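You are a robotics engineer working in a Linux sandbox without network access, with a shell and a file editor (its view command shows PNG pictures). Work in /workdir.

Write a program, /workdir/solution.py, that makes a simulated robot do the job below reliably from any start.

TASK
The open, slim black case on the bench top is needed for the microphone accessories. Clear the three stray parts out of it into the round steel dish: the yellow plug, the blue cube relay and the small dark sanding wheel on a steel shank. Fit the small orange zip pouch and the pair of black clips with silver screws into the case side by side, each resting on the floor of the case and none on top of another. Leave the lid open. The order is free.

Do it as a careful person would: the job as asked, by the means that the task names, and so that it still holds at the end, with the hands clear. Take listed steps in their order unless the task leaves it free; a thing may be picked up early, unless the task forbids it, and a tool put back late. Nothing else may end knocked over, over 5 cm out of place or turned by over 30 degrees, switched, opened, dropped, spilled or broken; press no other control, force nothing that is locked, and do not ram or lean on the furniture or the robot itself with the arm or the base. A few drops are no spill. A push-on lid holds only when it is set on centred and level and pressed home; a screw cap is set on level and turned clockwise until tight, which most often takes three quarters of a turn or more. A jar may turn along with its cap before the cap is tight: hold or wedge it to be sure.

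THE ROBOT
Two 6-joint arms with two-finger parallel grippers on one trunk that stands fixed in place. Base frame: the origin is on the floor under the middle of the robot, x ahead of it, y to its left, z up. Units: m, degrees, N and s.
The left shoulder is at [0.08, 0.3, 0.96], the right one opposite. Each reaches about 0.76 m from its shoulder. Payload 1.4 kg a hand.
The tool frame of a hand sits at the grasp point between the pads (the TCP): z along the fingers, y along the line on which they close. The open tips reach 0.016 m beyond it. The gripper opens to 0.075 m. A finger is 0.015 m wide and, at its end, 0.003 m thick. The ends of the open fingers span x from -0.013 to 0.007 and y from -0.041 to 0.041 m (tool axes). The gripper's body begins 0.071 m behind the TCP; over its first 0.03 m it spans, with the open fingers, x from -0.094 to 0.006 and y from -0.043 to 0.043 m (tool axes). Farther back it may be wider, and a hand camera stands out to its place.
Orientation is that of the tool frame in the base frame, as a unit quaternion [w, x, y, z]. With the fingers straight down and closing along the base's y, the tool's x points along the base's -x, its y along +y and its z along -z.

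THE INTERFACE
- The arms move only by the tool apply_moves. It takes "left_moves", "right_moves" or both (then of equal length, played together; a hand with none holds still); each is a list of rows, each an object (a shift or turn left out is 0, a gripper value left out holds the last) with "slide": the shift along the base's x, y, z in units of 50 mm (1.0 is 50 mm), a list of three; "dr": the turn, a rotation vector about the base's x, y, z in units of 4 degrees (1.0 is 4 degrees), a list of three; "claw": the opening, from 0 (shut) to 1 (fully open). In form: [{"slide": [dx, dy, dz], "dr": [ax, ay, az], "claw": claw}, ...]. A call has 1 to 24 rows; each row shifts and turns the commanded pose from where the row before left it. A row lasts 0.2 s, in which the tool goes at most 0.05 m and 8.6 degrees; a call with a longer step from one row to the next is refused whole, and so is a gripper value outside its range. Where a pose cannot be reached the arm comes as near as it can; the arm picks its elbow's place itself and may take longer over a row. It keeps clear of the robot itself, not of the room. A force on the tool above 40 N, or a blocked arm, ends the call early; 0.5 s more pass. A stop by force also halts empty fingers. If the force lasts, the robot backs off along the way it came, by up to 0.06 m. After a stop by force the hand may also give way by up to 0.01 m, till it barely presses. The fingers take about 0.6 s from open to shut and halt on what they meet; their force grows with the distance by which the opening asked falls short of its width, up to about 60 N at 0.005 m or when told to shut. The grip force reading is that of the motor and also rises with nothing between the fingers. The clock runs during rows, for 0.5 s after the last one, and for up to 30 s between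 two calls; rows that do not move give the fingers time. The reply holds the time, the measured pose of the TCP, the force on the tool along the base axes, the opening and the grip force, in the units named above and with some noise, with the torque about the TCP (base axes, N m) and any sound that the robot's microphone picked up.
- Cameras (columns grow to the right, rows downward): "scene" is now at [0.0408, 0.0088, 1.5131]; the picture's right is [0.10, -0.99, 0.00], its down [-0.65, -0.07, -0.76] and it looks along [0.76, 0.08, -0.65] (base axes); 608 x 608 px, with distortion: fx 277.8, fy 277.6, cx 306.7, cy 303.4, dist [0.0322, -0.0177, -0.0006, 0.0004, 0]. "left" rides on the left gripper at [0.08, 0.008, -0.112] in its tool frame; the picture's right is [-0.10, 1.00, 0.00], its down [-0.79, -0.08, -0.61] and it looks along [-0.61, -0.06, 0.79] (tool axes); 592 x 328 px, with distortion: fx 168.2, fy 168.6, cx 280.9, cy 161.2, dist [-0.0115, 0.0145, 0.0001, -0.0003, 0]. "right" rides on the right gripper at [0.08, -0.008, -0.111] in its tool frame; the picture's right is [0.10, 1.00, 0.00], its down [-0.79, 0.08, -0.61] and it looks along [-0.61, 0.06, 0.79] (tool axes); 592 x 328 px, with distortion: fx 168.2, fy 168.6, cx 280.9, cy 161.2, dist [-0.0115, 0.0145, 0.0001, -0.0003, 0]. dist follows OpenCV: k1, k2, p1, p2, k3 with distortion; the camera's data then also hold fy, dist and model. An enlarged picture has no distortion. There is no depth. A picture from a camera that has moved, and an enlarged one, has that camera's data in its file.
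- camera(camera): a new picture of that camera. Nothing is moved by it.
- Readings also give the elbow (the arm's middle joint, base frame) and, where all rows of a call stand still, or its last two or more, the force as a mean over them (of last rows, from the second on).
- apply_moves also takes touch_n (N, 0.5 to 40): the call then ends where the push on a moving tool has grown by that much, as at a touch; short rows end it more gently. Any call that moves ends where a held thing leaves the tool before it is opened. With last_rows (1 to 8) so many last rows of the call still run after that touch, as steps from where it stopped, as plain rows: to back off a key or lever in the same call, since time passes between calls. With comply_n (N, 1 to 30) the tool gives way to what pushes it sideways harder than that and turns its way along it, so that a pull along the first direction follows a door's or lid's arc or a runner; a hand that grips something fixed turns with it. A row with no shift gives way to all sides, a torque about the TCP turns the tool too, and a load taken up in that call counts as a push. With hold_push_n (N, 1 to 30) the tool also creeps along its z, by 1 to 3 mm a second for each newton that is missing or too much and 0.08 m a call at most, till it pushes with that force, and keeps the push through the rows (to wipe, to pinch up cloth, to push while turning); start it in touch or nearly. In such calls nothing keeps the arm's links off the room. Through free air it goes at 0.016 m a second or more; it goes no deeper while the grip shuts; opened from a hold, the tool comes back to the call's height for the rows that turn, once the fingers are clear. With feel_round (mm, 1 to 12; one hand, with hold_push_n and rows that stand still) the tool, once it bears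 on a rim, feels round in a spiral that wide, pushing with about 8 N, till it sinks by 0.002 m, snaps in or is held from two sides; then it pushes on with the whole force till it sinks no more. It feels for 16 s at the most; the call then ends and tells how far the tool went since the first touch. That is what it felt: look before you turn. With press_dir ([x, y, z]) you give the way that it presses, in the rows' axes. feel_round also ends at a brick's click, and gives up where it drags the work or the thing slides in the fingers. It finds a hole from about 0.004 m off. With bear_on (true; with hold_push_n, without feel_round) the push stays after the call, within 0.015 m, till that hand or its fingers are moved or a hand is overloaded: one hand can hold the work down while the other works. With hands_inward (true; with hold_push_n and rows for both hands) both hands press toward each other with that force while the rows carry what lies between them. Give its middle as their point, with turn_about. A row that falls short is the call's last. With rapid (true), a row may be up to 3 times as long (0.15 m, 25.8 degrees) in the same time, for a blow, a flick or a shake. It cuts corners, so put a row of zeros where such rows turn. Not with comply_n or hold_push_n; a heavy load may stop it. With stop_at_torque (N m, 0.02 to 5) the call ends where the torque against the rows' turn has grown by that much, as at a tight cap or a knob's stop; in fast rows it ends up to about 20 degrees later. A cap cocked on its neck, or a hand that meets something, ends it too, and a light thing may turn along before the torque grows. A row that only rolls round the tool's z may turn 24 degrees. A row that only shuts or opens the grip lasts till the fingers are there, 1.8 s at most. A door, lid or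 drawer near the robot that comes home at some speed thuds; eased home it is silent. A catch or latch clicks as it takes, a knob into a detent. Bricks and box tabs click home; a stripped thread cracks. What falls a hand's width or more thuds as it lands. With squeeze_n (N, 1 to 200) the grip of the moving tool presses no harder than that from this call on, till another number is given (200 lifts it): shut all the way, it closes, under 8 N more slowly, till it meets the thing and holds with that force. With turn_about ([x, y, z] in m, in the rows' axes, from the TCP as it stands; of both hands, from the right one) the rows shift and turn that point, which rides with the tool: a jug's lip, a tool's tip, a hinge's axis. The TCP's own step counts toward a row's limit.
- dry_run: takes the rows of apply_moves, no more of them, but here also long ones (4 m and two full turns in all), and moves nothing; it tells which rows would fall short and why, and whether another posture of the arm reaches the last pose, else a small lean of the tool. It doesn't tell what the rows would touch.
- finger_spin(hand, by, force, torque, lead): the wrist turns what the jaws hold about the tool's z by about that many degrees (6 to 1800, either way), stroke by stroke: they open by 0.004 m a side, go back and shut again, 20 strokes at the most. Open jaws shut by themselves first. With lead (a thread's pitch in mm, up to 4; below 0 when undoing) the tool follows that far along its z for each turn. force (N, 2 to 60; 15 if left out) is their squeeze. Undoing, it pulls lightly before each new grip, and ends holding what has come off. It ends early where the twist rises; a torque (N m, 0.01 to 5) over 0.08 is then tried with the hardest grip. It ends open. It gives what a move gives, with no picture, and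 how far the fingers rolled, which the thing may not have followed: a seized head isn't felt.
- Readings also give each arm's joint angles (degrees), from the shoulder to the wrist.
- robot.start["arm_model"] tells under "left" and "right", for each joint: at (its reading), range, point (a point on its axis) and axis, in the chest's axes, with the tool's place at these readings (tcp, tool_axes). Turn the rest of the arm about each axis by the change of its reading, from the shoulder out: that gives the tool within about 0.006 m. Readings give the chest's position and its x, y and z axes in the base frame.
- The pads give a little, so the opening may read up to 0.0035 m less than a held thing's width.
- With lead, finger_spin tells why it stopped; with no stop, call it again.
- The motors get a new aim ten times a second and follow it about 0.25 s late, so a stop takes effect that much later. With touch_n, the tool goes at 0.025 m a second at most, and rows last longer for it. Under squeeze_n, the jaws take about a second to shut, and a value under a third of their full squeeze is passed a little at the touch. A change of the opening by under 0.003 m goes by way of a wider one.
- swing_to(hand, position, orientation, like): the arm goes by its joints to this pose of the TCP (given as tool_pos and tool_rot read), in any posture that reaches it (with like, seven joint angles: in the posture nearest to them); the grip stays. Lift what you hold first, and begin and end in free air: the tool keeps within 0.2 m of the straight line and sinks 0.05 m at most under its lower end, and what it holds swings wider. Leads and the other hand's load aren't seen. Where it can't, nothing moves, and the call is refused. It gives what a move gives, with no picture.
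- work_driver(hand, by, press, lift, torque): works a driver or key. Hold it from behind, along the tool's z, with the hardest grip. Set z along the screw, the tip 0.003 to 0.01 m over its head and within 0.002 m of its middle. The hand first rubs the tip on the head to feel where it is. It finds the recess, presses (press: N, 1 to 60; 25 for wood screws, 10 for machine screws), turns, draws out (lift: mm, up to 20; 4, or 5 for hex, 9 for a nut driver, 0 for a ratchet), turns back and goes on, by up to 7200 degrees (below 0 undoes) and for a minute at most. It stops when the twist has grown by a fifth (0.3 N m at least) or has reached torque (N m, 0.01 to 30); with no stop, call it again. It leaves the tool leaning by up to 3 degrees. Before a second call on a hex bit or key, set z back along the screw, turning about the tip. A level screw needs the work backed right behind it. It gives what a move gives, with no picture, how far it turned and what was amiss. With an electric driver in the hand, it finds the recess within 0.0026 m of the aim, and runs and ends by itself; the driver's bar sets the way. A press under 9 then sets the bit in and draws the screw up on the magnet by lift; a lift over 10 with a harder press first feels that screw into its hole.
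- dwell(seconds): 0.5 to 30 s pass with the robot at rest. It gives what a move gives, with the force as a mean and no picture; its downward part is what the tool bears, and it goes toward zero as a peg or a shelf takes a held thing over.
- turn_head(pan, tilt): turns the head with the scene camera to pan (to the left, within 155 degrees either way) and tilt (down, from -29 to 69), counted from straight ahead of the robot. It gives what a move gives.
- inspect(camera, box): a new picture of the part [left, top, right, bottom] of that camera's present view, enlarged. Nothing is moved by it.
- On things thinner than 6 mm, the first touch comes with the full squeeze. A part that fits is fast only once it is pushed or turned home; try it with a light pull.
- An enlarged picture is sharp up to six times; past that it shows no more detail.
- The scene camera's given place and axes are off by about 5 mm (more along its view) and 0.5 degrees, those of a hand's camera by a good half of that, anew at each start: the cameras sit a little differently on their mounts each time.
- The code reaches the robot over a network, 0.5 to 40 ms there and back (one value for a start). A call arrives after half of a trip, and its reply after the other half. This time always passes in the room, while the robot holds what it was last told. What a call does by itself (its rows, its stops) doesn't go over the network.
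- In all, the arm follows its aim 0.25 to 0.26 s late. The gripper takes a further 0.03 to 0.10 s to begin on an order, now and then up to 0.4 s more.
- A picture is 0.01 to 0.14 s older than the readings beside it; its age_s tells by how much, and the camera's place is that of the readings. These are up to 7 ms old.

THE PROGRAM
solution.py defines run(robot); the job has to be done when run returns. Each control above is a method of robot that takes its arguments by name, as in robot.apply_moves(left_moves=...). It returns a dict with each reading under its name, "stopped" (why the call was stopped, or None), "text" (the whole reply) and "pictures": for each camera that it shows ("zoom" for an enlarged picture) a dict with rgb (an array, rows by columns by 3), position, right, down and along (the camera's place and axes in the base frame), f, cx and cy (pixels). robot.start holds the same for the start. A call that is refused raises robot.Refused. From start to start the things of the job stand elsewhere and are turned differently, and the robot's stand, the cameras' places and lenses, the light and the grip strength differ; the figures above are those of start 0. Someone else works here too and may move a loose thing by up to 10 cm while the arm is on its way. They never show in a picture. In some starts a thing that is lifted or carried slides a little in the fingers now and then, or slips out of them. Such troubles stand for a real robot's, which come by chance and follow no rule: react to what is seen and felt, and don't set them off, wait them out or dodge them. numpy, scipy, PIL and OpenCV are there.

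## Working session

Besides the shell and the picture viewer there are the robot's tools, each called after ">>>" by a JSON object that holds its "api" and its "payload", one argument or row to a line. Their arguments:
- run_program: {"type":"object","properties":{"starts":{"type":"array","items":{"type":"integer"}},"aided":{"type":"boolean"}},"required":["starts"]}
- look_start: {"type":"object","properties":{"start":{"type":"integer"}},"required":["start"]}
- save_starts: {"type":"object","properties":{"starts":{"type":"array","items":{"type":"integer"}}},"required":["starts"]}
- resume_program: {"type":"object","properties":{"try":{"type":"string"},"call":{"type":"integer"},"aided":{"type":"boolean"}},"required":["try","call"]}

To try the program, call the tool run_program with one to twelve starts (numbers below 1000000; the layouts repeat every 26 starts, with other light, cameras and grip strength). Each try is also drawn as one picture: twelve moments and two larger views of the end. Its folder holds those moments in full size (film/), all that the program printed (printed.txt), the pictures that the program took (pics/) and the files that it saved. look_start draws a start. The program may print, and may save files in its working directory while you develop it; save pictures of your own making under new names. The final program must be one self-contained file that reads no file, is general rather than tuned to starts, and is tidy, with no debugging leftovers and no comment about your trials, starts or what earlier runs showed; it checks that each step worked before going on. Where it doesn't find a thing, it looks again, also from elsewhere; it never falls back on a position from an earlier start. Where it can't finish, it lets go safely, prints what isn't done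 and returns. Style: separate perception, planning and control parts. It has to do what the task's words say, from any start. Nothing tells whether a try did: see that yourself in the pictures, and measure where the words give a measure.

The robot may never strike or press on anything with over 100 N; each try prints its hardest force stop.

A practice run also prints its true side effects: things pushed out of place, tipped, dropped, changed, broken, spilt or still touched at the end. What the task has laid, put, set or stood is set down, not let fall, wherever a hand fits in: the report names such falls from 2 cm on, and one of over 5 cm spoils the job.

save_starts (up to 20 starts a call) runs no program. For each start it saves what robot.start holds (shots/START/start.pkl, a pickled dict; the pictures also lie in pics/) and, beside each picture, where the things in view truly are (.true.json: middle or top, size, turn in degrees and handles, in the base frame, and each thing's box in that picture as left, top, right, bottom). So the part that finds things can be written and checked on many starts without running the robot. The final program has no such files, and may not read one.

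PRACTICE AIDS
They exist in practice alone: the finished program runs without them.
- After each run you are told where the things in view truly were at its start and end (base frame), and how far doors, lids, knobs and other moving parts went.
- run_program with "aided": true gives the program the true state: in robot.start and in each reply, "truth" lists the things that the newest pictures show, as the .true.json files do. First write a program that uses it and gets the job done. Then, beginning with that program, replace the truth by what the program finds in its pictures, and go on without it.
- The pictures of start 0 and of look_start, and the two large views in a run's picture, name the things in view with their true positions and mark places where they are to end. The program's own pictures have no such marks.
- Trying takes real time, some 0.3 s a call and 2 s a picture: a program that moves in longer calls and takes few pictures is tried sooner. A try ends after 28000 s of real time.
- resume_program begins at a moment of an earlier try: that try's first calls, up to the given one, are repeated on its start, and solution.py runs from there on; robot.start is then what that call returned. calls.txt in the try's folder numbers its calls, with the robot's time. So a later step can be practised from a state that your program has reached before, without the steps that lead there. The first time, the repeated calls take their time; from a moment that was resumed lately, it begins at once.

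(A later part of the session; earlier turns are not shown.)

```bash
cd /workdir && cat src/90_job.py src/75_steps.py
```

```text
# ======================================================================================
# The job
# ======================================================================================

PARKED = (38, 95, 95, 75, 0, 0)  # postures, as joint angles of the left arm
OVERLOOKING = (-27, 72, 59, 73, 3, -64)
CALIBRATING = ((-22, 58, 43, 70, -3, 65), (-12, 82, 72, 75, 0, 0), (-26, 57, 46, 53, 3, -66),
               OVERLOOKING, (-40, 70, 60, 70, 0, 30), (-38, 60, 45, 60, 0, -40))


class Job:
    """Looks, plans one transfer, carries it out and looks again, until nothing is left to do."""

    ROUNDS = 36   # it gives up after so many transfers
    SQUEEZE = 30  # newtons

    def __init__(self, robot):
        self.arms = {side: Arm(robot, side) for side in FEET}
        self.head = Head(robot)
        self.scene = Scene()
        self.pattern = None
        self.calibrated = set()
        self.home_of_case = None  # where the case stood before it was slid
        self.mishaps = []
        self.false_alarms = 0
        self.rng = np.random.default_rng(0)

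    @property
    def room(self):
        return Room(self.scene.things, self.scene.clutter, self.mishaps)

    @property
    def planner(self):
        return Planner([arm.mover for arm in self.arms.values()], self.room, self.pattern.view.eye,
                       self.rng)

    def travel(self, arm, pose, **load):
        way = replace(arm.mover, **load).way(self.room, arm.aim, pose)
        if way is None:
            raise Setback("no free way")
        arm.follow(way)

    def park(self, arm):
        """Takes the arm off the bench and out of the head's sight."""
        for _ in range(4):
            try:
                if length(step_between(arm.pose, arm.posture(PARKED))[:3]) > 0.04:
                    self.travel(arm, arm.posture(PARKED))
                    arm.check_command()
                return
            except Setback:
                note("   park failed")  #dev
                with suppress(Setback):
                    arm.move_straight(arm.mover.drawn_back(arm.pose, 0.04, 0.0))

    def calibrate(self, arm):
        """Finds where the hand's camera sits, and how the arm's true pose differs from the read."""
        def visits(postures):
            for joints in postures:
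                with suppress(Setback):
                    if arm.mover.clearance(self.room, arm.posture(joints)[None])[0] > 0.025:
                        self.travel(arm, arm.posture(joints))
                        yield

        steps = [arm.measure_mount() for _ in itertools.islice(visits(CALIBRATING), 3)]
        arm.mount = nudged(arm.given_mount, np.median(steps or [np.zeros(6)], axis=0))
        for _ in visits(CALIBRATING):
            arm.look(self.pattern)
            if len(arm.errors.postures) >= 4:
                break
        self.calibrated.add(arm.side)

    def calibrate_head(self):
        view, scene = self.head.look(), Scene()
        scene.clear_up([view], Scene.SURE)
        self.head.lift = scene.fit_height(view)
        note("LIFT", self.head.lift * 1e3)  #dev

    def survey(self):
        """Looks at the bench with the head, and with a hand where that leaves a doubt."""
        view, scene = self.head.look(), self.scene
        scene.doubt_what_differs(view)
        scene.clear_up([view], Scene.SURE)
        report(scene)  #dev
        self.pattern = BenchPattern(view, view.cover_of(*scene.things))
        if not all(map(scene.vessel, VESSELS)):
            scene.clear_up([self.head.look(), *self.look_over_the_edge()], Scene.SURE)
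        if all(map(scene.vessel, VESSELS)):
            scene.clutter.learn(view, scene.things)
            scene.clear_up([view, *self.look_from_elsewhere()], Scene.FOUND)
            for kind in scene.missing() if scene.all_known else ():
                fit = scene.find_fallen(kind)
                note("FALLEN", kind.name, round(fit.score, 2), fit.position * 1e3, fit.pose[2, :3])  #dev
                if fit.score > Scene.EXPECTED:
                    scene.things.append(fit)
        report(scene)  #dev

    def look_over_the_edge(self):
        """Views from both hands, held so high that they meet nothing on an unknown bench."""
        for arm in self.arms.values():
            with suppress(Setback):
                self.travel(arm, arm.posture(OVERLOOKING))
                yield arm.look(self.pattern)
            self.park(arm)

    def hiding_places(self):
        """Points within reach at which a missing thing might lie unseen by the head."""
        room = self.room
        spots = np.vstack([spots_on(name, room.vessel(name), 0.03 if name == "bench" else 0.015)
                           for name in ("bench", *VESSELS)]) + 0.008 * UP
        spots = spots[(room.distance(spots) > 0.004) & (spots[:, 0] < 0.76)]
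        return spots[~room.in_sight(self.pattern.view.eye, spots)]

    def look_from_elsewhere(self):
        """Views from the left hand of the things in doubt and of the places that are hidden."""
        scene, arm, unseen = self.scene, self.arms["left"], self.hiding_places()
        for _ in range(3):
            if not scene.missing() or self.planner.lid_in_the_way(self.room):
                unseen = unseen[:0]
            targets = np.vstack([unseen] + [carry(thing.pose, thing.kind.skin) + 0.003 * UP
                                            for thing in scene.parts() if not thing.score])
            if not len(targets):
                break
            if arm.side not in self.calibrated:
                self.calibrate(arm)
            for pose, shown in plan_look(arm.mover, self.room, arm.mount, targets, self.rng):
                with suppress(Setback):
                    self.travel(arm, pose)
                    note("LOOK", shown.mean().round(2), pose[:3, 3] * 1e3)  #dev
                    view = arm.look_closer(arm.look(self.pattern), targets[shown])
                    scene.clear_up([view], Scene.SURE)
                    unseen = unseen[~shown[:len(unseen)]]
                    yield view
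                    break

    def glance(self, arm, target, load=()):
        """Makes sure from above the target that neither it nor anything near it has moved."""
        def is_near(thing, reach):
            return thing.support == "bench" and length(thing.position - arm.pose[:3, 3]) < reach

        views = [arm.look(self.pattern, load), self.head.look([arm])]
        keep("check", target, *self.scene.things)  #dev
        for thing in self.scene.things:
            if thing is target or is_near(thing, 0.3):
                before = thing.pose
                in_place = self.scene.find_again(views, thing)
                if thing.pose is not before and (thing is target or is_near(thing, 0.2)):
                    raise Setback(f"the {thing.kind.name} has moved")
                if thing is target and thing.kind.goal and in_place is False and not self.false_alarms:
                    self.false_alarms += 1
                    thing.score = 0.0
                    raise Setback(f"the {thing.kind.name} is not to be seen")
        self.false_alarms = 0

    def grasp(self, arm, plan):
        """Takes hold of the thing; the width at which the fingers halt tells whether they have it."""
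        stop, thing = plan.grip.stop, plan.thing
        arm.open_to(stop.opening)
        with self.noting_mishaps(stop):
            self.travel(arm, stop.above_empty)
            arm.settle(stop.above_empty, 0.003, 0.01)
        self.glance(arm, thing)
        seen, thing.score = thing.score, 0.0
        try:
            with self.noting_mishaps(stop):
                arm.move_straight(stop.pose)
                if arm.settle(stop.pose) > 0.009:
                    raise Setback(f"the fingers do not get to the {thing.kind.name}")
                arm.shut(self.SQUEEZE)
                if not arm.holds(plan.grip.hold.width):
                    if thing.kind.goal and not seen:
                        self.scene.take_out(thing)
                    raise Setback(f"the fingers have missed the {thing.kind.name}")
        except Setback:
            self.let_go(arm, stop)
            raise

    @contextmanager
    def noting_mishaps(self, stop):
        """If the step fails, later plans will prefer other poses to that of this stop."""
        try:
            yield
        except Setback:
            self.mishaps.append(stop.pose)
            raise

    def let_go(self, arm, stop):
        """Opens the fingers and lifts them clear."""
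        for _ in range(3):
            if arm.squeezing:
                with suppress(Setback):
                    arm.open_to(max(stop.opening, arm.opening + 0.008))
        above = (arm.pose + stop.above_empty - stop.pose)[:3, 3]
        with suppress(Setback):
            arm.move_straight(make_pose(above, arm.aim[:3, :3]))

    def drag_case(self, arm, plan):
        """Slides the case, or swings its lid."""
        case = plan.thing
        self.grasp(arm, plan)
        if self.home_of_case is None:
            self.home_of_case = case.pose
        with suppress(Setback), self.noting_mishaps(plan.grip.stop):
            arm.drag(plan.way)
        slid = arm.pose @ inverse(plan.release.pose) @ plan.laid.pose
        self.scene.move(case, replace(plan.laid, pose=make_pose(slid[:3, 3] * [1, 1, 0],
                                                                turn("z", heading(slid)))))
        self.let_go(arm, plan.release)

    def lay_down(self, arm, plan):
        """Carries the held thing to its place and lowers it there."""
        stop = plan.release
        with self.noting_mishaps(stop):
            self.travel(arm, stop.above_full, load=plan.load)
            arm.settle(stop.above_full, 0.003, 0.01)
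        self.glance(arm, self.scene.vessel(plan.laid.support), [plan.load])
        with self.noting_mishaps(stop):
            arm.move_straight(stop.pose)
            if arm.settle(shifted(stop.pose, -0.002 * UP), 0.003) > 0.015:
                arm.move_straight(stop.above_full)
                raise Setback(f"the {plan.thing.kind.name} does not get down")

    def lower_on_the_spot(self, arm, load):
        """Lowers a load that cannot be taken anywhere until it rests on what lies under it."""
        poses = shifted(arm.pose, -np.outer(np.arange(0, 0.4, 0.002), UP))
        free = self.room.distance(carry(poses, load), give=0.0).min(axis=1) > 0
        with suppress(Setback):
            arm.move_straight(poses[np.argmin(free)])

    def carry_over(self, arm, plan):
        """Takes a small thing and lays it down, at another place if the planned one fails."""
        self.grasp(arm, plan)
        self.scene.take_out(plan.thing)
        holding = partial(arm.holds, plan.grip.hold.width)
        with suppress(Setback):
            arm.move_straight(plan.grip.stop.above_full)
        for attempt in range(4):
            if not holding():
                raise Setback(f"the {plan.thing.kind.name} has slipped")
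            if attempt:
                plan = self.planner.another_release(plan)
            with suppress(Setback):
                self.lay_down(arm, plan)
                if holding():
                    self.scene.things.append(plan.laid)
                break
        else:
            self.lower_on_the_spot(arm, plan.load)
        self.let_go(arm, plan.release)

    def next_transfer(self):
        """The next transfer, planned for an arm that has been calibrated, or None."""
        while all(map(self.scene.vessel, VESSELS)):
            plan = self.planner.next_transfer(self.home_of_case)
            if plan is None or plan.side in self.calibrated:
                return plan
            self.park(self.arms["left"])
            self.calibrate(self.arms[plan.side])
        return None

    def what_is_undone(self):
        room, case = self.room, self.scene.vessel("case")
        for kind in room.missing():
            yield f"the {kind.name} was not found"
        for thing in room.parts():
            if not lies_well(room, thing):
                yield f"the {thing.kind.name} does not lie on the floor of the {thing.kind.goal}"
            elif not thing.score:
                yield f"the {thing.kind.name} was laid in the {thing.kind.goal} but cannot be seen there"
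        if self.home_of_case is not None and displacement(case.pose, self.home_of_case) > 0.05:
            yield "the case is not back in its place"
        if case and case.kind.lid_angle < LID_OPEN:
            yield "the lid is not fully open"

    def run(self):
        for arm in self.arms.values():
            with suppress(Setback):
                arm.follow(arm.mover.leg(arm.pose, arm.posture(PARKED)))
        self.calibrate_head()
        self.survey()
        for plan in itertools.islice(iter(self.next_transfer, None), self.ROUNDS):
            note("PLAN", desc(plan))  #dev
            arm = self.arms[plan.side]
            for other in self.arms.values():
                if other is not arm:
                    self.park(other)
            with suppress(Setback):
                (self.carry_over if plan.thing.kind.goal else self.drag_case)(arm, plan)
            self.park(arm)
            self.survey()
        for arm in self.arms.values():
            self.park(arm)
        undone = "; ".join(self.what_is_undone())
        print(f"Not done: {undone}." if undone else "The job is done.")


def run(robot):
    Job(robot).run()
# ======================================================================================
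# Planning: what to do next
# ======================================================================================

LID_OPEN = 85  # a lid that stands at less has been knocked


def lies_well(room, thing):
    """Whether the thing is where it has to end; in the case it must rest on nothing but the floor."""
    if thing.support != thing.kind.goal:
        return False
    earlier = replace(room, things=room.things[:room.things.index(thing)]).adding(room.vessel("case"))
    return thing.support == "dish" or earlier.sideways_distance(
        carry(thing.pose, thing.kind.skin)).min() > -0.002


def first_of(options):
    return next(filter(None, options), None)


def paths_of_case(start, end):
    """Ways to slide from one pose to another: straight, or with a turn on the spot in between."""
    if abs(step_between(start, end)[5]) < SLIGHT_TURN:
        yield line_between(start, end)
    front, back = sorted((start[:3, 3], end[:3, 3]), key=lambda position: position[0])
    for pivot in ((front[0], back[1], 0), front, back):
        stops = start, make_pose(pivot, start[:3, :3]), make_pose(pivot, end[:3, :3]), end
        yield np.concatenate([line_between(a, b) for a, b in itertools.pairwise(stops)
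                              if displacement(a, b) > 1e-4])


def fence(kind, poses):
    """Points around a thing on the bench, low down and somewhat higher than it is."""
    rings = [carry(poses, kind.outline) * [1, 1, 0] + height * UP for height in (0.01, 0.04)]
    return np.concatenate(rings, axis=-2)


def gap_to(case, path, thing):
    """For each pose on its path, how near the case comes to the thing."""
    points = carry(inverse(path), fence(thing.kind, thing.pose))
    return body_distance(replace(case, pose=make_pose()), points, 0.0).min(axis=1)


class Planner:
    """Chooses the next transfer. It may go by way of the bench, to change the grip or the hand.
    If the hands cannot work in the case where it stands, it is drawn nearer or turned for a while."""

    EASY = 7.0      # a transfer up to this cost is taken without a search for a better one
    AWKWARD = 9.0   # a grip beyond this cost is a reason to move the case
    DETOUR = 3.0    # the cost of laying a thing on the bench in between
    MOST_MOVES = 3  # after so many moves a thing makes no more detours
    OVERHANG = 0.03  # so far may an end of the case stand out over the bench's edge

    def __init__(self, movers, room, eye, rng):
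        self.movers, self.room, self.eye, self.rng = movers, room, eye, rng

    def next_transfer(self, home):
        """`home` is where the case stood before it was slid, or None."""
        def undone(*kinds):
            return [thing for kind in kinds for thing in room.parts()
                    if thing.kind is kind and not lies_well(room, thing)]

        def options():
            yield self.open_lid()
            if strays or room.missing() or undone(POUCH, CLIP):
                if self.lid_in_the_way(room) or max(self.stray_costs(room), default=0) > self.AWKWARD:
                    yield self.move_case()
                    yield self.push_case_back()
            yield self.best_transfer(strays)
            if any(thing.support == "case" for thing in strays):
                yield self.move_case(at_any_rate=True)
            if not (room.missing() and self.lid_in_the_way(room)):
                yield self.best_transfer(undone(POUCH))
                yield self.best_transfer(undone(CLIP))
                if undone(POUCH, CLIP):
                    yield self.make_room()
            yield self.best_transfer(fallen_in)
            yield self.slide_home(home)

        room = self.room
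        strays = undone(RELAY, WHEEL, PLUG)
        fallen_in = [thing for thing in room.parts() if lies_well(room, thing) and not thing.moves]
        return first_of(options())

    def transfer_to(self, room, thing, places):
        return cheapest(plan_transfer(mover, room, thing, find_grips(mover, room, thing), places,
                                      self.rng) for mover in self.movers)

    def goal_places(self, room, thing):
        return find_places(self.movers, room.without(thing), thing, thing.kind.goal, self.rng)

    def best_transfer(self, things):
        """The first easy transfer of one of the things toward its goal, or else the cheapest."""
        transfers = []
        for thing in things:
            transfers.append(self.transfer_to(self.room, thing, self.goal_places(self.room, thing)))
            if cost_of(transfers[-1]) < self.EASY * (1 + 1.5 * thing.moves):
                return transfers[-1]
        for thing in things:
            transfers.append(self.by_the_bench(thing, self.room))
            if cost_of(transfers[-1]) < self.EASY + self.DETOUR:
                break
        return cheapest(transfers)

    def bench_places(self, room, thing):
        """Roomy places near the front of the bench."""
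        yaws = self.rng.uniform(0, 360, 8000)
        spots = self.rng.uniform([BENCH_EDGE + 0.025, -0.3, 0], [BENCH_EDGE + 0.13, 0.5, 0], (8000, 3))
        poses = make_pose(spots + UP * thing.kind.depth(thing.rest), turn("z", yaws) @ thing.rest)
        fences = fence(thing.kind, poses)
        to_edge = fences[..., 0].min(axis=1) - BENCH_EDGE - (0.02 if thing.kind is WHEEL else 0.0)
        clearance = np.min([room.without(thing).sideways_distance(fences).min(axis=1), to_edge,
                            room.clutter.distance(fences).min(axis=1) - Clutter.OVERHANG], axis=0)
        carried = sum(length(spots - each.position) for each in (thing, room.vessel(thing.kind.goal)))
        costs = short_of(clearance, 0.03, 0.015) + 3 * (carried - carried.min())
        roomy = np.flatnonzero(clearance > 0.017)[:1500]
        return Places("bench", poses[roomy], costs[roomy])

    def by_the_bench(self, thing, later, keep_free=()):
        """A transfer to a place on the bench from which, in the later room, it gets to its goal."""
        if thing.moves >= self.MOST_MOVES:
            return None
        goals = self.goal_places(later, thing)
        places = self.bench_places(self.room.adding(*keep_free), thing)
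        costs = places.costs + self.DETOUR * (1 + 2 * thing.moves) + np.min(
            [onward_costs(mover, later.without(thing), thing, places.poses, goals, self.rng)
             for mover in self.movers], axis=0)
        good = costs < costs.min(initial=np.inf) + 6
        return self.transfer_to(self.room, thing, Places("bench", places.poses[good], costs[good]))

    def make_room(self):
        """Takes a thing out of the case again, as the others cannot be laid beside it."""
        return cheapest(self.by_the_bench(thing, self.room) for thing in self.room.parts("case"))

    def another_release(self, transfer):
        """A new end for a transfer whose thing is in the hand; at worst it is put back."""
        mover = next(mover for mover in self.movers if mover.side == transfer.side)
        thing = transfer.thing
        options = [self.bench_places(self.room, thing)]
        if transfer.laid.support != "bench":
            options.insert(0, self.goal_places(self.room, thing))
        for places in options:
            other = plan_transfer(mover, self.room, thing, [transfer.grip], places, self.rng)
            if other:
                return other
        return replace(transfer, release=transfer.grip.stop, laid=replace(thing, score=0.0))

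    def stray_costs(self, room):
        """For each stray part in the case, the cost of its best grip if it lay there alone."""
        bare = room.without(*room.parts())
        return [min((grip.stop.cost for mover in self.movers
                     for grip in find_grips(mover, bare.adding(thing), thing)), default=30.0)
                for thing in room.parts("case") if thing.kind.goal != "case"]

    def lid_in_the_way(self, room):
        floor = spots_on("case", room.vessel("case"), 0.012) + 0.012 * UP
        return room.in_sight(self.eye, floor).mean() < 0.8

    def clear_paths(self, pose, gap):
        """The paths to a pose on which the case keeps this gap to the dish and to the clutter."""
        def is_clear(path):
            outlines = carry(path, case.kind.outline)
            gaps = np.column_stack([clutter.distance(outlines).min(axis=1), gap_to(case, path, dish)])
            return ((gaps > np.minimum(gaps[0] - 0.004, gap)).all()
                    and (gap == 0 or clutter.known(outlines).all()))

        (case, dish), clutter = map(self.room.vessel, VESSELS), self.room.clutter
        return list(filter(is_clear, paths_of_case(case.pose, pose)))

    def in_the_way(self, path):
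        return [thing for thing in self.room.parts("bench")
                if gap_to(self.room.vessel("case"), path[2:], thing).min() < 0.01]

    def slide_along(self, path):
        room = self.room.without(*self.in_the_way(path))
        return cheapest(plan_slide(mover, room, path) for mover in self.movers)

    def first_step_of(self, slide):
        """The slide itself, or else a transfer of a thing that lies in its way or that would be
        hard to get at afterwards."""
        in_the_way = self.in_the_way(slide.path)
        later = self.room.without(*in_the_way, *self.room.parts("case")).with_case_at(slide.path[-1])
        swept = [replace(slide.thing, pose=pose) for pose in slide.path[::-2]]
        for thing in sorted(self.room.parts("bench"), key=lambda thing: -thing.kind.radius):
            if thing in in_the_way or not thing.moves and 2 * self.EASY < cost_of(
                    self.transfer_to(later, thing, self.goal_places(later, thing))):
                clearing = self.by_the_bench(thing, later, swept)
                if clearing:
                    return clearing
        return None if in_the_way else slide

    def paths_nearer(self, angle, share):
        """Paths that turn the case by this angle and take it this share of the way to the front."""
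        case = self.room.vessel("case")
        for aside in (0, -0.02, 0.02, -0.04, 0.04, -0.06, 0.06, -0.08):
            turned = nudged(case.pose, (0, aside, 0, 0, 0, np.radians(angle)))
            ahead = min(carry(turned, CASE.solids[0].corners)[:, 0].min() + self.OVERHANG,
                        turned[0, 3] - 0.085) - BENCH_EDGE
            pose = shifted(turned, (-share * ahead, 0, 0))
            if displacement(case.pose, pose) > 0.02 and not self.lid_in_the_way(
                    self.room.with_case_at(pose)):
                yield from self.clear_paths(pose, 0.012)[:1]

    def move_case(self, at_any_rate=False):
        """A step toward a pose of the case in which its inside is easier to get at."""
        def hardship(room):
            return sum(cost + 10 * (cost > self.AWKWARD - 2) for cost in self.stray_costs(room))

        def effort(slide):
            return (hardship(self.room.with_case_at(slide.laid.pose)) + slide.cost / 2
                    + 25 * displacement(case.pose, slide.laid.pose)
                    + self.DETOUR * len(self.in_the_way(slide.path)))

        case, hidden = self.room.vessel("case"), self.lid_in_the_way(self.room)
        if case.moves >= self.MOST_MOVES:
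            return None
        moves = (combinations((-90, -75, -60, 75, 90, 105), (1, 0.7)) if hidden
                 else combinations([0], (1, 0.8, 0.6, 0.35)))
        slides = [self.slide_along(path) for move in moves
                  for path in itertools.islice(self.paths_nearer(*move), 3)]
        efforts = {slide: effort(slide) for slide in slides if slide}
        now = np.inf if hidden or at_any_rate else hardship(self.room)
        note("   nearer", round(now, 1), len(efforts), sorted(round(e, 1) for e in efforts.values())[:4])  #dev
        return first_of(self.first_step_of(slide) for slide in sorted(efforts, key=efforts.get)[:5]
                        if efforts[slide] < now)

    def push_case_back(self):
        """Frees things that lie too close in front of the lid to be taken."""
        case = self.room.vessel("case")
        if case.moves or not self.lid_in_the_way(self.room):
            return None
        shifts = combinations((0.05, 0.03), (0, -0.02, 0.02), [0])
        return first_of(self.slide_along(path) for shift in shifts
                        for path in self.clear_paths(shifted(case.pose, shift), 0.006)[:1])

    def open_lid(self):
        case = self.room.vessel("case")
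        if case.kind.lid_angle >= LID_OPEN or case.moves >= 3 * self.MOST_MOVES:
            return None
        return cheapest(plan_opening(mover, self.room) for mover in self.movers)

    def slide_home(self, home):
        """A step that takes the case back to where it stood."""
        def slides(gap):
            for x, y, angle in combinations((-0.004, -0.014), (0, -0.012, 0.012), (0, -12, 12)):
                pose = nudged(home, (x, y, 0, 0, 0, np.radians(angle)))
                paths = self.clear_paths(pose, gap) if displacement(pose, home) < 0.6 * away else []
                slide = paths and self.slide_along(paths[0])
                if slide:
                    slide.release.cost += displacement(pose, home) / 0.01
                    yield slide

        case = self.room.vessel("case")
        away = 0.0 if home is None else displacement(case.pose, home)
        if away < 0.03 or case.moves >= 2 * self.MOST_MOVES:
            return None
        best = (cheapest(slides(gap)) for gap in (0.012, 0.006, 0.0))
        return first_of(self.first_step_of(slide) for slide in best if slide)
```

```bash
cd /workdir && cat src/25_arm.py src/60_room.py src/70_plan.py
```

```text
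# ======================================================================================
# The shape of an arm
# ======================================================================================

FEET = {"left": np.array([0.06, 0.3, 0.12]), "right": np.array([0.06, -0.3, 0.12])}
LINKS = (0.02, 0.264, 0.2523, 0.074)
WRIST_TO_TCP = np.array([0.044, 0.0, 0.1664])
JOINT_LOW = np.array([-80.0, 2.0, 26.0, -65.0, -80.0, -114.0])
JOINT_HIGH = np.array([80.0, 150.0, 140.0, 93.0, 80.0, 114.0])
LINK_RADIUS = 0.05
FULL_OPENING = 0.075
TIP = 0.016
FINGER_BACK = 0.007
FINGER = np.array([  # along the tool's z: the slanted edge's x and the thickness
    (0.016, -0.007, 0.003), (0.008, -0.013, 0.004), (0.0, -0.019, 0.0055),
    (-0.01, -0.028, 0.008), (-0.02, -0.038, 0.011), (-0.03, -0.048, 0.0145),
    (-0.045, -0.067, 0.02), (-0.06, -0.094, 0.025)])
FINGER_OUTLINE = np.array([  # a fingertip as the hand's camera sees it
    (7, 11, -20), (7, 7.2, -10), (7, 5.5, 0), (7, 2.6, 16), (7, 0, 16), (-4.2, 0, 16),
    (-17.8, 0, 0)]) / 1000


def arm_chain(side, joints):
    """The tool's pose, and a point on each joint's axis with that axis, at these angles."""
    swing, raise_, elbow, nod, wave, roll = np.moveaxis(joints, -1, 0)
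    plane = turn("z", swing)
    points = [np.broadcast_to(FEET[side], plane.shape[:-1])]
    for size, slope in zip(LINKS, (0 * swing, raise_, raise_ - elbow, raise_ - elbow - nod)):
        link = plane @ turn("y", -slope)
        points.append(points[-1] + size * link[..., 0])
    tool = link @ turn("z", -wave) @ turn("y", 90) @ turn("z", roll)
    axes = [plane[..., 2], -plane[..., 1], plane[..., 1], plane[..., 1], -link[..., 2],
            tool[..., 2]]
    return (make_pose(points[-1] + tool @ WRIST_TO_TCP, tool),
            np.stack(points + points[-1:], axis=-2), np.stack(axes, axis=-2))


def arm_joints(side, poses):
    """The joint angles for these tool poses; out of reach, the elbow comes out straight."""
    foot, upper, fore, neck = LINKS
    x, y, z = np.moveaxis(poses[..., :3, 3] - poses[..., :3, :3] @ WRIST_TO_TCP - FEET[side], -1, 0)
    swing = np.arctan2(y, x)
    tool = turn("z", -np.degrees(swing)) @ poses[..., :3, :3]
    slope = np.arctan2(tool[..., 0, 2], -tool[..., 2, 2]) - np.pi / 2
    out, up = np.hypot(x, y) - foot - neck * np.cos(slope), z - neck * np.sin(slope)
    elbow = np.arccos(np.clip((out**2 + up**2 - upper**2 - fore**2) / (2 * upper * fore), -1, 1))
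    raise_ = np.arctan2(up, out) + np.arctan2(fore * np.sin(elbow), upper + fore * np.cos(elbow))
    wave = np.arcsin(np.clip(-tool[..., 1, 2], -1, 1))
    roll = np.arctan2(tool[..., 1, 0], tool[..., 1, 1])
    return np.degrees(np.stack([swing, raise_, elbow, raise_ - elbow - slope, wave, roll], axis=-1))


@cache
def finger_points(opening):
    """Points on the outer faces of both fingers and on the edges of their pads."""
    points = []
    for z in (0.016, 0.009, 0.002, -0.006, -0.014, -0.022, -0.031, -0.04, -0.05, -0.06):
        slant, thickness = (np.interp(-z, -FINGER[:, 0], FINGER[:, k]) for k in (1, 2))
        across = np.linspace(slant, FINGER_BACK, int((FINGER_BACK - slant) / 0.022) + 2)
        points += [(x, thickness, z) for x in across]
        points += [(x, 0.0, z) for x in (slant, FINGER_BACK) if z > 0.01 or -0.035 < z < -0.02]
    points = np.array(points) + [0, opening / 2, 0]
    return np.vstack([points, points * [1, -1, 1]])


@cache
def hand_balls(opening):
    """Centres, in the tool's frame, and radii of balls that hold the hand and room around it."""
    fingers = finger_points(opening)
    parts = [(fingers, np.clip(-0.15 * fingers[:, 2] - 0.002, 0.0, 1.0)),
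             (combinations(np.linspace(-0.09, 0.002, 5), (-0.04, 0, 0.04), (-0.075, -0.097)), 0.014),
             (combinations([-0.044], [0], (-0.11, -0.14, -0.17)), 0.04),
             (combinations((0.01, 0.035, 0.06), [0], [-0.122]), 0.02),
             (combinations([0.088], [0], [-0.122]), 0.034)]
    return (np.vstack([centres for centres, _ in parts]),
            np.concatenate([np.broadcast_to(radii, len(centres)) for centres, radii in parts]))


def hand_pieces(opening):
    """Convex pieces, in the tool's frame, that make up the fingers and the gripper's body."""
    fingers = finger_points(opening)
    return [fingers[(side * fingers[:, 1] > 0) & (np.abs(fingers[:, 2] - z) < 0.021)]
            for side in (-1, 1) for z in (-0.003, -0.041)
            ] + [block((0.104, 0.15, 0.13), (-0.044, 0, -0.124))]


def link_balls(side, joints):
    """Centres of balls that hold the forearm and the motors of the wrist."""
    _, points, axes = arm_chain(side, joints)
    elbow, neck, wrist, motor = (*np.moveaxis(points[..., 2:5, :], -2, 0), -axes[..., 4, :])
    return np.stack([neck + part * (elbow - neck) for part in (0.0, 0.25, 0.5, 0.75)]
                    + [wrist + 0.07 * motor, (neck + wrist) / 2 + 0.04 * motor], axis=-2)


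def read_pose(reply, side):
    rotation = Rotation.from_quat(np.roll(reply[side + "_tool_rot"], -1)).as_matrix()
    return make_pose(np.array(reply[side + "_tool_pos"]) - BENCH_ORIGIN, rotation)


# ======================================================================================
# Planning: free room and ways through it
# ======================================================================================

SAG = 0.008  # a moving arm may hang this far under its way


@dataclass
class Room(Layout):
    """A layout, as it is or as it will be, that a hand has to keep clear of."""
    mishaps: list = field(default_factory=list)  # poses of the tool in which a step has failed

    AMPLE = 0.04  # greater distances are not told apart

    def without(self, *things):
        return replace(self, things=[t for t in self.things if t not in things])

    def adding(self, *things):
        return replace(self, things=self.things + list(things))

    def with_case_at(self, pose):
        shift = pose @ inverse(self.vessel("case").pose)
        return replace(self, things=[
            replace(t, pose=shift @ t.pose) if "case" in (t.kind.name, t.support) else t
            for t in self.things])

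    def distance(self, points, give=FLOOR_GIVE):
        give = np.broadcast_to(give, points.shape[:-1])
        distance = np.minimum(slab_distance(BENCH_EDGE - 0.02 - points[..., 0], points[..., 2] + give),
                              self.clutter.distance(points))
        for thing in self.things:
            near = length(points - thing.position) < length(thing.kind.corners).max() + 0.07
            distance[near] = np.minimum(distance[near], body_distance(thing, points[near], give[near]))
        return np.minimum(distance, self.AMPLE + LINK_RADIUS)

    def sideways_distance(self, points):
        return np.minimum(self.distance(points, give=1.0), self.AMPLE)

    def mishaps_near(self, poses):
        return sum((np.abs(poses - pose) < [0.2, 0.2, 0.2, 0.012]).all(axis=(1, 2))
                   for pose in self.mishaps)


@dataclass
class Mover:
    """An arm as the planner sees it: where it stands, how open it is and what it holds."""
    side: str
    stand: np.ndarray
    opening: float = FULL_OPENING
    load: np.ndarray = field(default_factory=lambda: np.zeros((0, 3)))

    def joints(self, poses):
        return arm_joints(self.side, inverse(self.stand) @ poses)

    def poses(self, joints):
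        return self.stand @ arm_chain(self.side, joints)[0]

    def slack(self, poses):
        """Degrees left to the nearest joint limit; below zero where a pose is out of reach."""
        joints = self.joints(poses)
        return np.minimum(joints - JOINT_LOW, JOINT_HIGH - joints).min(axis=-1)

    def clearance(self, room, poses, stride=1):
        """The room around the arm at each pose; with a stride, a quicker bound from above."""
        centres, radii = (values[::-stride] for values in hand_balls(self.opening))
        links = link_balls(self.side, self.joints(poses))[..., ::stride, :]
        points = np.concatenate([carry(poses, np.vstack([centres, self.load])),
                                 carry(self.stand, links)], axis=-2)
        radii = np.concatenate([radii, np.zeros(len(self.load)), [LINK_RADIUS] * links.shape[-2]])
        distance = room.distance(points, np.where(radii < 0.002, FLOOR_GIVE, 0.0))
        return np.minimum((distance - radii).min(axis=-1), room.AMPLE)

    def leg(self, start, end):
        """Poses on a straight line, turned as the joints would turn the tool between its ends."""
        first, last = self.joints(start), self.joints(end)
        count = int(max(length(end[:3, 3] - start[:3, 3]) / 0.01, np.abs(last - first).max() / 3)) + 2
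        return make_pose(np.linspace(start[:3, 3], end[:3, 3], count),
                         self.poses(np.linspace(first, last, count))[:, :3, :3])

    def drawn_back(self, pose, up, back):
        """The pose raised and drawn toward the shoulder, at least as far as the reach needs."""
        inward = (FEET[self.side] - pose[:3, 3]) * [1, 1, 0]
        poses = shifted(pose, up * UP + np.outer(back + np.arange(0, 0.2, 0.005),
                                                 inward / length(inward)))
        return poses[np.argmax(self.slack(poses) > min(self.slack(pose), 2.0) - 1)]

    def stepping_stones(self, start, end):
        """Poses above both ends of a way and scattered between them."""
        rng = np.random.default_rng(0)
        raised = np.array([[self.drawn_back(pose, up, back) for pose in (start, end)] for up, back
                           in combinations((0.01, 0.025, 0.05, 0.09, 0.14, 0.18), (0, 0.04, 0.1))])
        first, last = np.moveaxis(self.joints(rng.choice(raised, 1200)), 1, 0)
        part = rng.uniform(-0.2, 1.2, (len(first), 1)).clip(0, 1)
        spread = rng.uniform(0.2, 2.2, part.shape) * [8, 10, 15, 15, 15, 20]
        joints = rng.normal(first + part * (last - first), spread)
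        scattered = self.poses(joints.clip(JOINT_LOW, JOINT_HIGH))
        return np.concatenate([*raised, scattered[np.abs(scattered[:, 2, 3] - 0.17) < 0.12]])

    def way(self, room, start, end):
        """Poses on a clear way from start to end, or None. A load stays low and over the bench."""
        def clear(poses):
            needed = np.minimum(0.011 + 0.06 * (poses[:, 2, 3] - 0.08).clip(0, 0.15), np.min(
                [end_room - 0.002 + 0.2 * length(poses[:, :3, 3] - pose[:3, 3])
                 for end_room, pose in zip(end_rooms, (start, end))], axis=0))
            return ((poses[:, 0, 3] > nearest) & (self.slack(poses) > least_slack)
                    & (self.clearance(room, shifted(poses, -SAG * UP)) > needed))

        end_rooms = self.clearance(room, shifted(np.array([start, end]), -SAG * UP))
        nearest = min(start[0, 3], end[0, 3], BENCH_EDGE + 0.04 if len(self.load) else 0.25) - 0.005
        least_slack = min(self.slack(start), 0.0) - 3
        if clear(self.leg(start, end)).all():
            return self.leg(start, end)
        stones = self.stepping_stones(start, end)
        stones = np.concatenate([[start, end], stones[clear(stones)][:200]])
        places = np.hstack([stones[:, :3, 3], 0.001 * self.joints(stones)])
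        route = find_route(length(places[:, None] - places), 3 * bool(len(self.load)) * places[:, 2],
                           cache(lambda a, b: clear(self.leg(stones[a], stones[b])).all()))
        return route and np.concatenate([self.leg(*ends) for ends in itertools.pairwise(stones[route])])


def find_route(spans, tolls, is_free):
    """The numbers of the stops on a route from stop 0 to stop 1, or None. Routes are grown from
    both ends until they meet."""
    trees = {0: [0]}, {1: [1]}
    for stop in range(2, len(spans)):
        for tree in trees:
            nearest = min(tree, key=spans[stop].item)
            if is_free(nearest, stop):
                tree[stop] = tree[nearest] + [stop]
        if all(stop in tree for tree in trees):
            return shortened(trees[0][stop] + trees[1][stop][-2::-1], spans, tolls, is_free)
    return None


def shortened(route, spans, tolls, is_free):
    """The route without needless stops and with cheaper ones in the place of the others."""
    short = [route[0]]
    while short[-1] != route[-1]:
        ahead = route[route.index(short[-1]) + 1:]
        short.append(next((stop for stop in ahead[::-1] if is_free(short[-1], stop)), ahead[0]))
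    for k in range(1, len(short) - 1):
        before, after = short[k - 1], short[k + 1]
        efforts = spans[before] + spans[after] + tolls
        cheaper = np.argsort(efforts)[:(efforts < efforts[short[k]]).sum()]
        short[k] = next((stop for stop in cheaper[::len(cheaper) // 30 + 1]
                         if is_free(before, stop) and is_free(stop, after)), short[k])
    return short


# ======================================================================================
# Planning: taking a thing and laying it down elsewhere
# ======================================================================================

LEAST_CLEARANCE = 0.0015
CARRY_HEIGHT = DISH_HEIGHT + 0.013 + SAG
LETTING_GO = 0.012            # by this much the fingers open to let a thing go
SLIGHT_TURN = np.radians(20)  # beyond this, only the lid gives hold enough to turn the case


def short_of(value, wanted, unit):
    """A cost that grows as a value falls short."""
    return (np.maximum(wanted - value, 0.0) / unit) ** 2


def tightness(clearance):
    return np.where(clearance < LEAST_CLEARANCE, np.inf, short_of(clearance, 0.008, 0.004))


def hand_rotation(yaw, bank, pitch):
    """Fingers that close across `yaw`, along a line that is `bank` off level."""
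    return turn("z", yaw) @ turn("x", bank) @ turn("y", pitch) @ FINGERS_DOWN


def lowest(rotations, points):
    return (rotations[..., 2, :] @ points.T).min(axis=-1)


@dataclass
class Stop:
    """Where the fingers shut or open, with the poses above it for the empty and the full hand."""
    pose: np.ndarray
    opening: float
    cost: float
    above_empty: np.ndarray = None
    above_full: np.ndarray = None


@dataclass
class Grip:
    stop: Stop
    hold: Hold
    pitch: float
    in_hand: np.ndarray  # the thing's pose in the tool's frame once the fingers have squared it


@dataclass
class Places:
    """Poses in which a thing may be laid on a support, and what each would cost."""
    support: str
    poses: np.ndarray
    costs: np.ndarray


@dataclass(eq=False)
class Transfer:
    """One arm takes a thing by a grip and lets go of it where it is to lie."""
    side: str
    thing: Thing
    grip: Grip
    release: Stop
    laid: Thing
    way: np.ndarray = None   # if the thing is dragged: the poses of the tool
    path: np.ndarray = None  # and those of the thing

    @property
    def cost(self):
        return self.grip.stop.cost + self.release.cost

    @property
    def load(self):
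        return carry(self.grip.in_hand, self.thing.kind.skin)


def cost_of(transfer):
    return transfer.cost if transfer else np.inf


def cheapest(transfers):
    best = min(transfers, key=cost_of, default=None)
    return best if np.isfinite(cost_of(best)) else None


def rate_poses(mover, room, poses, costs, count):
    """The costs with those of reach and room added; only the best so many are looked into."""
    slack = mover.slack(poses)
    costs = costs + short_of(slack, 10.0, 10.0) + 2.0 * room.mishaps_near(poses)
    rated = costs = np.where(slack < 0, np.inf, costs)
    for share, stride in ((6, 11), (1, 1)):
        best = np.argsort(rated)[:min(share * count, np.isfinite(rated).sum())]
        rated = np.full(len(costs), np.inf)
        rated[best] = costs[best] + tightness(mover.clearance(room, poses[best], stride))
    return rated


def way_up(mover, room, stop, rise):
    """The pose so far above a stop with the freest way to it; the stop gets that way's cost."""
    closing, along = stop.pose[:3, 1], stop.pose[:3, 2]
    tops = [shifted(stop.pose, way * rise / way[2])
            for way in (UP - closing * closing[2], UP - along, -along)]
    tops.append(mover.drawn_back(stop.pose, rise, 0.0))
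    lines = np.linspace(stop.pose, np.array(tops), 10)
    clearance = replace(mover, opening=stop.opening).clearance(room, lines)
    costs = tightness(clearance).mean(axis=0) + tightness(clearance[-1] - 0.003)
    costs[mover.slack(lines[-1]) < -2] = np.inf
    stop.cost += costs.min()
    return tops[costs.argmin()]


def add_empty_way(mover, room, stop, thing):
    top = max(carry(thing.pose, thing.kind.corners)[:, 2].max(), DISH_HEIGHT) + 0.016
    stop.above_empty = way_up(mover, room, stop, min(top - thing.level, 0.06))


def add_full_way(mover, room, stop, thing, grip):
    skin = carry(thing.pose, thing.kind.skin)
    untouched = room.sideways_distance(skin) > 0.005
    loaded = replace(mover, load=carry(grip.in_hand, thing.kind.skin[untouched]))
    stop.above_full = way_up(loaded, room, stop, max(CARRY_HEIGHT - skin[:, 2].min(), 0.02))


def grips_by(thing, hold, opening, rate=lambda poses, costs: costs, boldness=1):
    """The best grip by this hold for each side from which, and each slant at which, it is taken.
    Bolder grips are more askew and farther from the middle."""
    across = thing.pose[:3, :3] @ hold.across
    if abs(across[2]) > 0.55:
        return
    square = np.degrees(np.arctan2(across[1], across[0])) - 90
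    groups, steps = ((1, -1), range(-60, 61, 5)), np.arange(-boldness, boldness + 1)
    skews, asides = 15 * steps if thing.kind.goal else [0], steps if hold.play else [0]
    side, pitch, skew, bank, aside = combinations(*groups, skews, range(-30, 31, 5), asides).T
    yaw, slope = square + 90 * (1 - side), side * np.degrees(np.arcsin(across[2]))
    rotations = hand_rotation(yaw + skew, slope + bank, pitch)
    points = carry(thing.pose, np.array([hold.point])) + np.outer(aside * hold.play,
                                                                  turn("z", square)[:, 0])
    tip, up_the_pad = np.array([0.001, 0.0, TIP]), np.array([-0.35, 0.0, -1.0])
    tip_height = thing.level + hold.floor + 0.002 - lowest(rotations, finger_points(hold.width) - tip)
    depth = np.minimum((points[:, 2] - tip_height) / (rotations[:, 2] @ up_the_pad), hold.bite)
    too_shallow = short_of(depth, min(hold.bite, 0.006), 0.003)
    pads = tip + np.outer(depth, up_the_pad)
    poses = make_pose(points - (rotations @ pads[..., None])[..., 0], rotations)
    costs = (hold.cost + (bank / 10 / hold.leeway) ** 2 + (skew / 11 / min(hold.leeway, 1)) ** 2
             + (pitch / 50) ** 2 + (pitch / 55) ** 8 + 0.5 * aside**2 + too_shallow)
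    costs = rate(poses, np.where(too_shallow > 1.8, np.inf, costs))
    by_group = costs.reshape(len(groups[0]) * len(groups[1]), -1)
    for k in by_group.argmin(axis=1) + np.arange(0, by_group.size, by_group.shape[1]):
        if np.isfinite(costs[k]):
            squared = hand_rotation(yaw[k], slope[k], pitch[k])
            in_hand = inverse(make_pose(points[k] - squared @ pads[k], squared)) @ thing.pose
            yield Grip(Stop(poses[k], opening, costs[k]), hold, pitch[k], in_hand)


def find_grips(mover, room, thing, boldness=1):
    """The grips that the arm can reach and leave again; bolder ones if none of them is easy."""
    best = {}
    for hold, spare in itertools.product(thing.kind.holds, (0.011, 0.018, 0.03)[:boldness + 1]):
        opening = min(hold.width + spare, FULL_OPENING)
        rate = partial(rate_poses, replace(mover, opening=opening), room, count=1000 * boldness)
        for grip in grips_by(thing, hold, opening, rate, boldness):
            key = hold, grip.pitch, (grip.in_hand[:3, :3] @ hold.across)[1] > 0
            if key not in best or grip.stop.cost < best[key].stop.cost:
                best[key] = grip
    for grip in best.values():
        add_empty_way(mover, room, grip.stop, thing)
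        if thing.kind.goal:
            add_full_way(mover, room.without(thing), grip.stop, thing, grip)
    grips = [grip for grip in best.values() if np.isfinite(grip.stop.cost)]
    if boldness == 1 and thing.kind.goal and not any(grip.stop.cost < 6 for grip in grips):
        return find_grips(mover, room, thing, boldness=2)
    return grips


def ease_of_reach(movers, room, points, rng):
    """For each point, the share of ways to hold a hand in which it gets there."""
    rotations = hand_rotation(rng.uniform(-150, 150, 60), 0.0, rng.uniform(-10, 55, 60))
    poses = make_pose(points[:, None], rotations).reshape(-1, 4, 4)
    costs = [rate_poses(replace(mover, opening=0.0), room, poses, np.zeros(len(poses)), 3000)
             for mover in movers]
    return np.isfinite(costs).reshape(len(movers), len(points), -1).mean(axis=(0, 2))


def find_places(movers, room, thing, support, rng):
    """Poses in which the thing could lie in a vessel, with costs for being cramped, for
    lying askew in the case and for using up room that is easy to reach."""
    vessel = room.vessel(support)
    spots, yaws = spots_on(support, vessel, 0.003), rng.uniform(0, 360, 6000)
    rotations = turn("z", yaws + heading(vessel.pose) - heading(thing.rest)) @ thing.rest
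    poses = make_pose(rng.choice(spots, len(yaws)) + UP * thing.kind.depth(rotations[0]), rotations)
    clearance = room.sideways_distance(carry(poses, thing.kind.skin)).min(axis=1)
    clearance -= 0.002 if support == "dish" else 0.008
    costs = short_of(clearance, 0.007, 0.006) + (support == "case") * np.sin(np.radians(2 * yaws)) ** 2
    poses, costs = poses[clearance > 0][:1200], costs[clearance > 0][:1200]
    probes = spots_on(support, vessel, 0.012) + UP * 0.02
    ease = np.sqrt(ease_of_reach(movers, room.without(*room.parts()), probes, rng)) + 0.01
    free = room.sideways_distance(probes - UP * 0.01).clip(0.001, None)
    beside = body_distance(Thing(thing.kind, make_pose()), carry(inverse(poses), probes - UP * 0.01))
    left = np.clip(beside, 0.0, free) ** 2 @ ease / (free**2 @ ease)
    return Places(support, poses, costs + 5 * (left.max(initial=0) - left))


def releases_for(mover, room, thing, grip, places, rng):
    """The best ways in which a hand with this grip could let go at one of the places."""
    count, leeway = 6000, grip.hold.leeway
    chosen = rng.integers(len(places.poses), size=count)
    bank, tilt = rng.normal(0, 13 * leeway, count), rng.normal(0, 7, count)
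    level = (places.poses @ inverse(grip.in_hand))[chosen]
    yaw = np.degrees(np.arctan2(level[:, 1, 1], level[:, 0, 1])) - 90
    rotations = turn("z", yaw) @ turn("x", bank) @ turn("y", tilt) @ turn("z", -yaw) @ level[:, :3, :3]
    mover = replace(mover, opening=grip.hold.width + LETTING_GO)
    under = np.vstack([carry(grip.in_hand, thing.kind.corners), finger_points(grip.hold.width)])
    middle = grip.in_hand[:3, 3]
    drop = -lowest(rotations, under - middle) - thing.kind.depth(thing.rest)
    poses = make_pose(places.poses[chosen, :3, 3] + np.outer(drop, UP) - rotations @ middle, rotations)
    costs = places.costs[chosen] + (bank / 18 / leeway) ** 2 + (tilt / 12) ** 2 + (drop / 0.007) ** 2
    costs = rate_poses(mover, room, poses, np.where(drop > 0.012, np.inf, costs), 120)
    return [Transfer(mover.side, thing, grip, Stop(poses[k], mover.opening, costs[k]),
                     Thing(thing.kind, places.poses[chosen[k]], places.support, 0.0, thing.moves + 1))
            for k in np.argsort(costs)[:3] if np.isfinite(costs[k])]


def plan_transfer(mover, room, thing, grips, places, rng):
    """The best way to take the thing by one of the grips to one of the places, or None."""
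    if not len(places.poses):
        return None
    room = room.without(thing)
    transfers = sorted((transfer for grip in grips for transfer
                        in releases_for(mover, room, thing, grip, places, rng)), key=cost_of)[:40]
    for transfer in transfers:
        add_empty_way(mover, room.adding(transfer.laid), transfer.release, transfer.laid)
        add_full_way(mover, room, transfer.release, transfer.laid, transfer.grip)
    tried = []
    while len(tried) < 4 and cost_of(cheapest(transfers)) + 2 * len(tried) < cost_of(cheapest(tried)):
        transfer = cheapest(transfers)
        loaded = replace(mover, opening=transfer.grip.hold.width, load=transfer.load)
        way = loaded.way(room, transfer.grip.stop.above_full, transfer.release.above_full)
        climbed = np.inf if way is None else way[:, 2, 3].max() - way[[0, -1], 2, 3].max()
        transfer.release.cost += climbed / 0.04
        tried.append(transfer)
        transfers = [other for other in transfers if 15 < length(
            mover.joints(other.release.pose) - mover.joints(transfer.release.pose))]
    return cheapest(tried)


def onward_costs(mover, room, thing, poses, goals, rng):
    """For each pose of the thing, about what it would cost to take it from there to a goal."""
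    if not len(poses) or not len(goals.poses):
        return np.full(len(poses), np.inf)
    transfers = [transfer for hold in thing.kind.holds
                 for grip in grips_by(thing, hold, hold.width + 0.018)
                 for transfer in releases_for(mover, room, thing, grip, goals, rng)[:1]]
    costs = [rate_poses(replace(mover, opening=transfer.grip.stop.opening), room,
                        poses @ inverse(transfer.grip.in_hand), np.full(len(poses), transfer.cost), 150)
             for transfer in transfers]
    return np.min(costs + [np.full(len(poses), np.inf)], axis=0)


def displacement(pose, other):
    """How far the case goes from one pose to the other, with its turn counted in."""
    return length(step_between(pose, other) * [1, 1, 0, 0, 0, 0.1])


def plan_drag(mover, rooms, shifts, path, by_the_lid):
    """The best way to take hold of the case and follow these shifts, which make the second room
    of the first, or None."""
    case, slid = (room.vessel("case") for room in rooms)
    pull = (slid.position - case.position) / (displacement(case.pose, slid.pose) + 1e-9)
    drags = []
    for grip in find_grips(mover, rooms[0], case) + [
            replace(grip, stop=replace(grip.stop, pose=inverse(shifts[-1]) @ grip.stop.pose))
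            for grip in find_grips(mover, rooms[1], slid)]:
        lever = np.cross(pull, grip.stop.pose[:3, 3] - case.position)[2]
        way = shifts @ grip.stop.pose
        if mover.slack(way).min() < 0 or (by_the_lid and grip.hold.width == CASE_WALL):
            continue
        first, last = stops = [Stop(pose, grip.stop.opening, 0.0) for pose in way[[0, -1]]]
        for stop, room in zip(stops, rooms):
            stop.cost = rate_poses(replace(mover, opening=stop.opening), room, stop.pose[None],
                                   np.array([grip.stop.cost / 2 + (lever / 0.05) ** 2]), 1)[0]
            add_empty_way(mover, room, stop, room.vessel("case"))
        drags.append(Transfer(mover.side, case, replace(grip, stop=first), last,
                              Thing(slid.kind, slid.pose, moves=case.moves + 1), way, path))
    return cheapest(drags)


def plan_slide(mover, room, path):
    """The best way to slide the case, with what lies in it, through these poses, or None."""
    return plan_drag(mover, (room, room.with_case_at(path[-1])), path @ inverse(path[0]), path,
                     by_the_lid=abs(step_between(path[0], path[-1])[5]) > SLIGHT_TURN)


def plan_opening(mover, room):
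    """The best way to swing the lid fully open, or None."""
    case = room.vessel("case")
    lids = case.pose @ [open_case(angle).lid for angle in range(case.kind.lid_angle, CASE.lid_angle)]
    return plan_drag(mover, (room, room.without(case).adding(replace(case, kind=CASE))),
                     lids @ inverse(lids[0]), case.pose[None], by_the_lid=True)


def plan_look(mover, room, mount, targets, rng):
    """Poses from which the hand's camera shows many of the target points, the best first,
    each with the points that it shows."""
    joints = rng.uniform(JOINT_LOW + 4, JOINT_HIGH - 4, (60000, 6))
    poses = mover.poses(joints)
    poses = poses[(poses[:, 0, 3] > 0.4) & (np.abs(poses[:, 2, 3] - 0.2) < 0.1)
                  & (poses[:, 2, 2] < -0.4)
                  & (length(poses[:, :3, 3] - targets.mean(axis=0)) < 0.4)][:1500]
    poses = poses[mover.clearance(room, poses) > 0.03]
    points = carry(inverse(poses @ mount), targets)
    x, y = np.moveaxis(points[..., :2] / np.maximum(points[..., 2:], 1e-3), -1, 0)
    shown = (np.abs(x) < 1.3) & (y > -0.8) & (y < np.where(np.abs(x) > 0.75, 0.6, -0.2))
    eyes = (poses @ mount)[:, :3, 3]
    rays = eyes[:, None] - targets
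    worth = rays[..., 2] / length(rays) * ramp(length(rays), 0.6, 0.25)
    likely = np.argsort(-(shown * worth).sum(axis=1))[:200]
    for k in likely:
        shown[k] &= room.in_sight(eyes[k], targets)
    best = likely[np.argsort(-(shown * worth)[likely].sum(axis=1))[:5]]
    return [(poses[k], shown[k]) for k in best if shown[k].any()]
```

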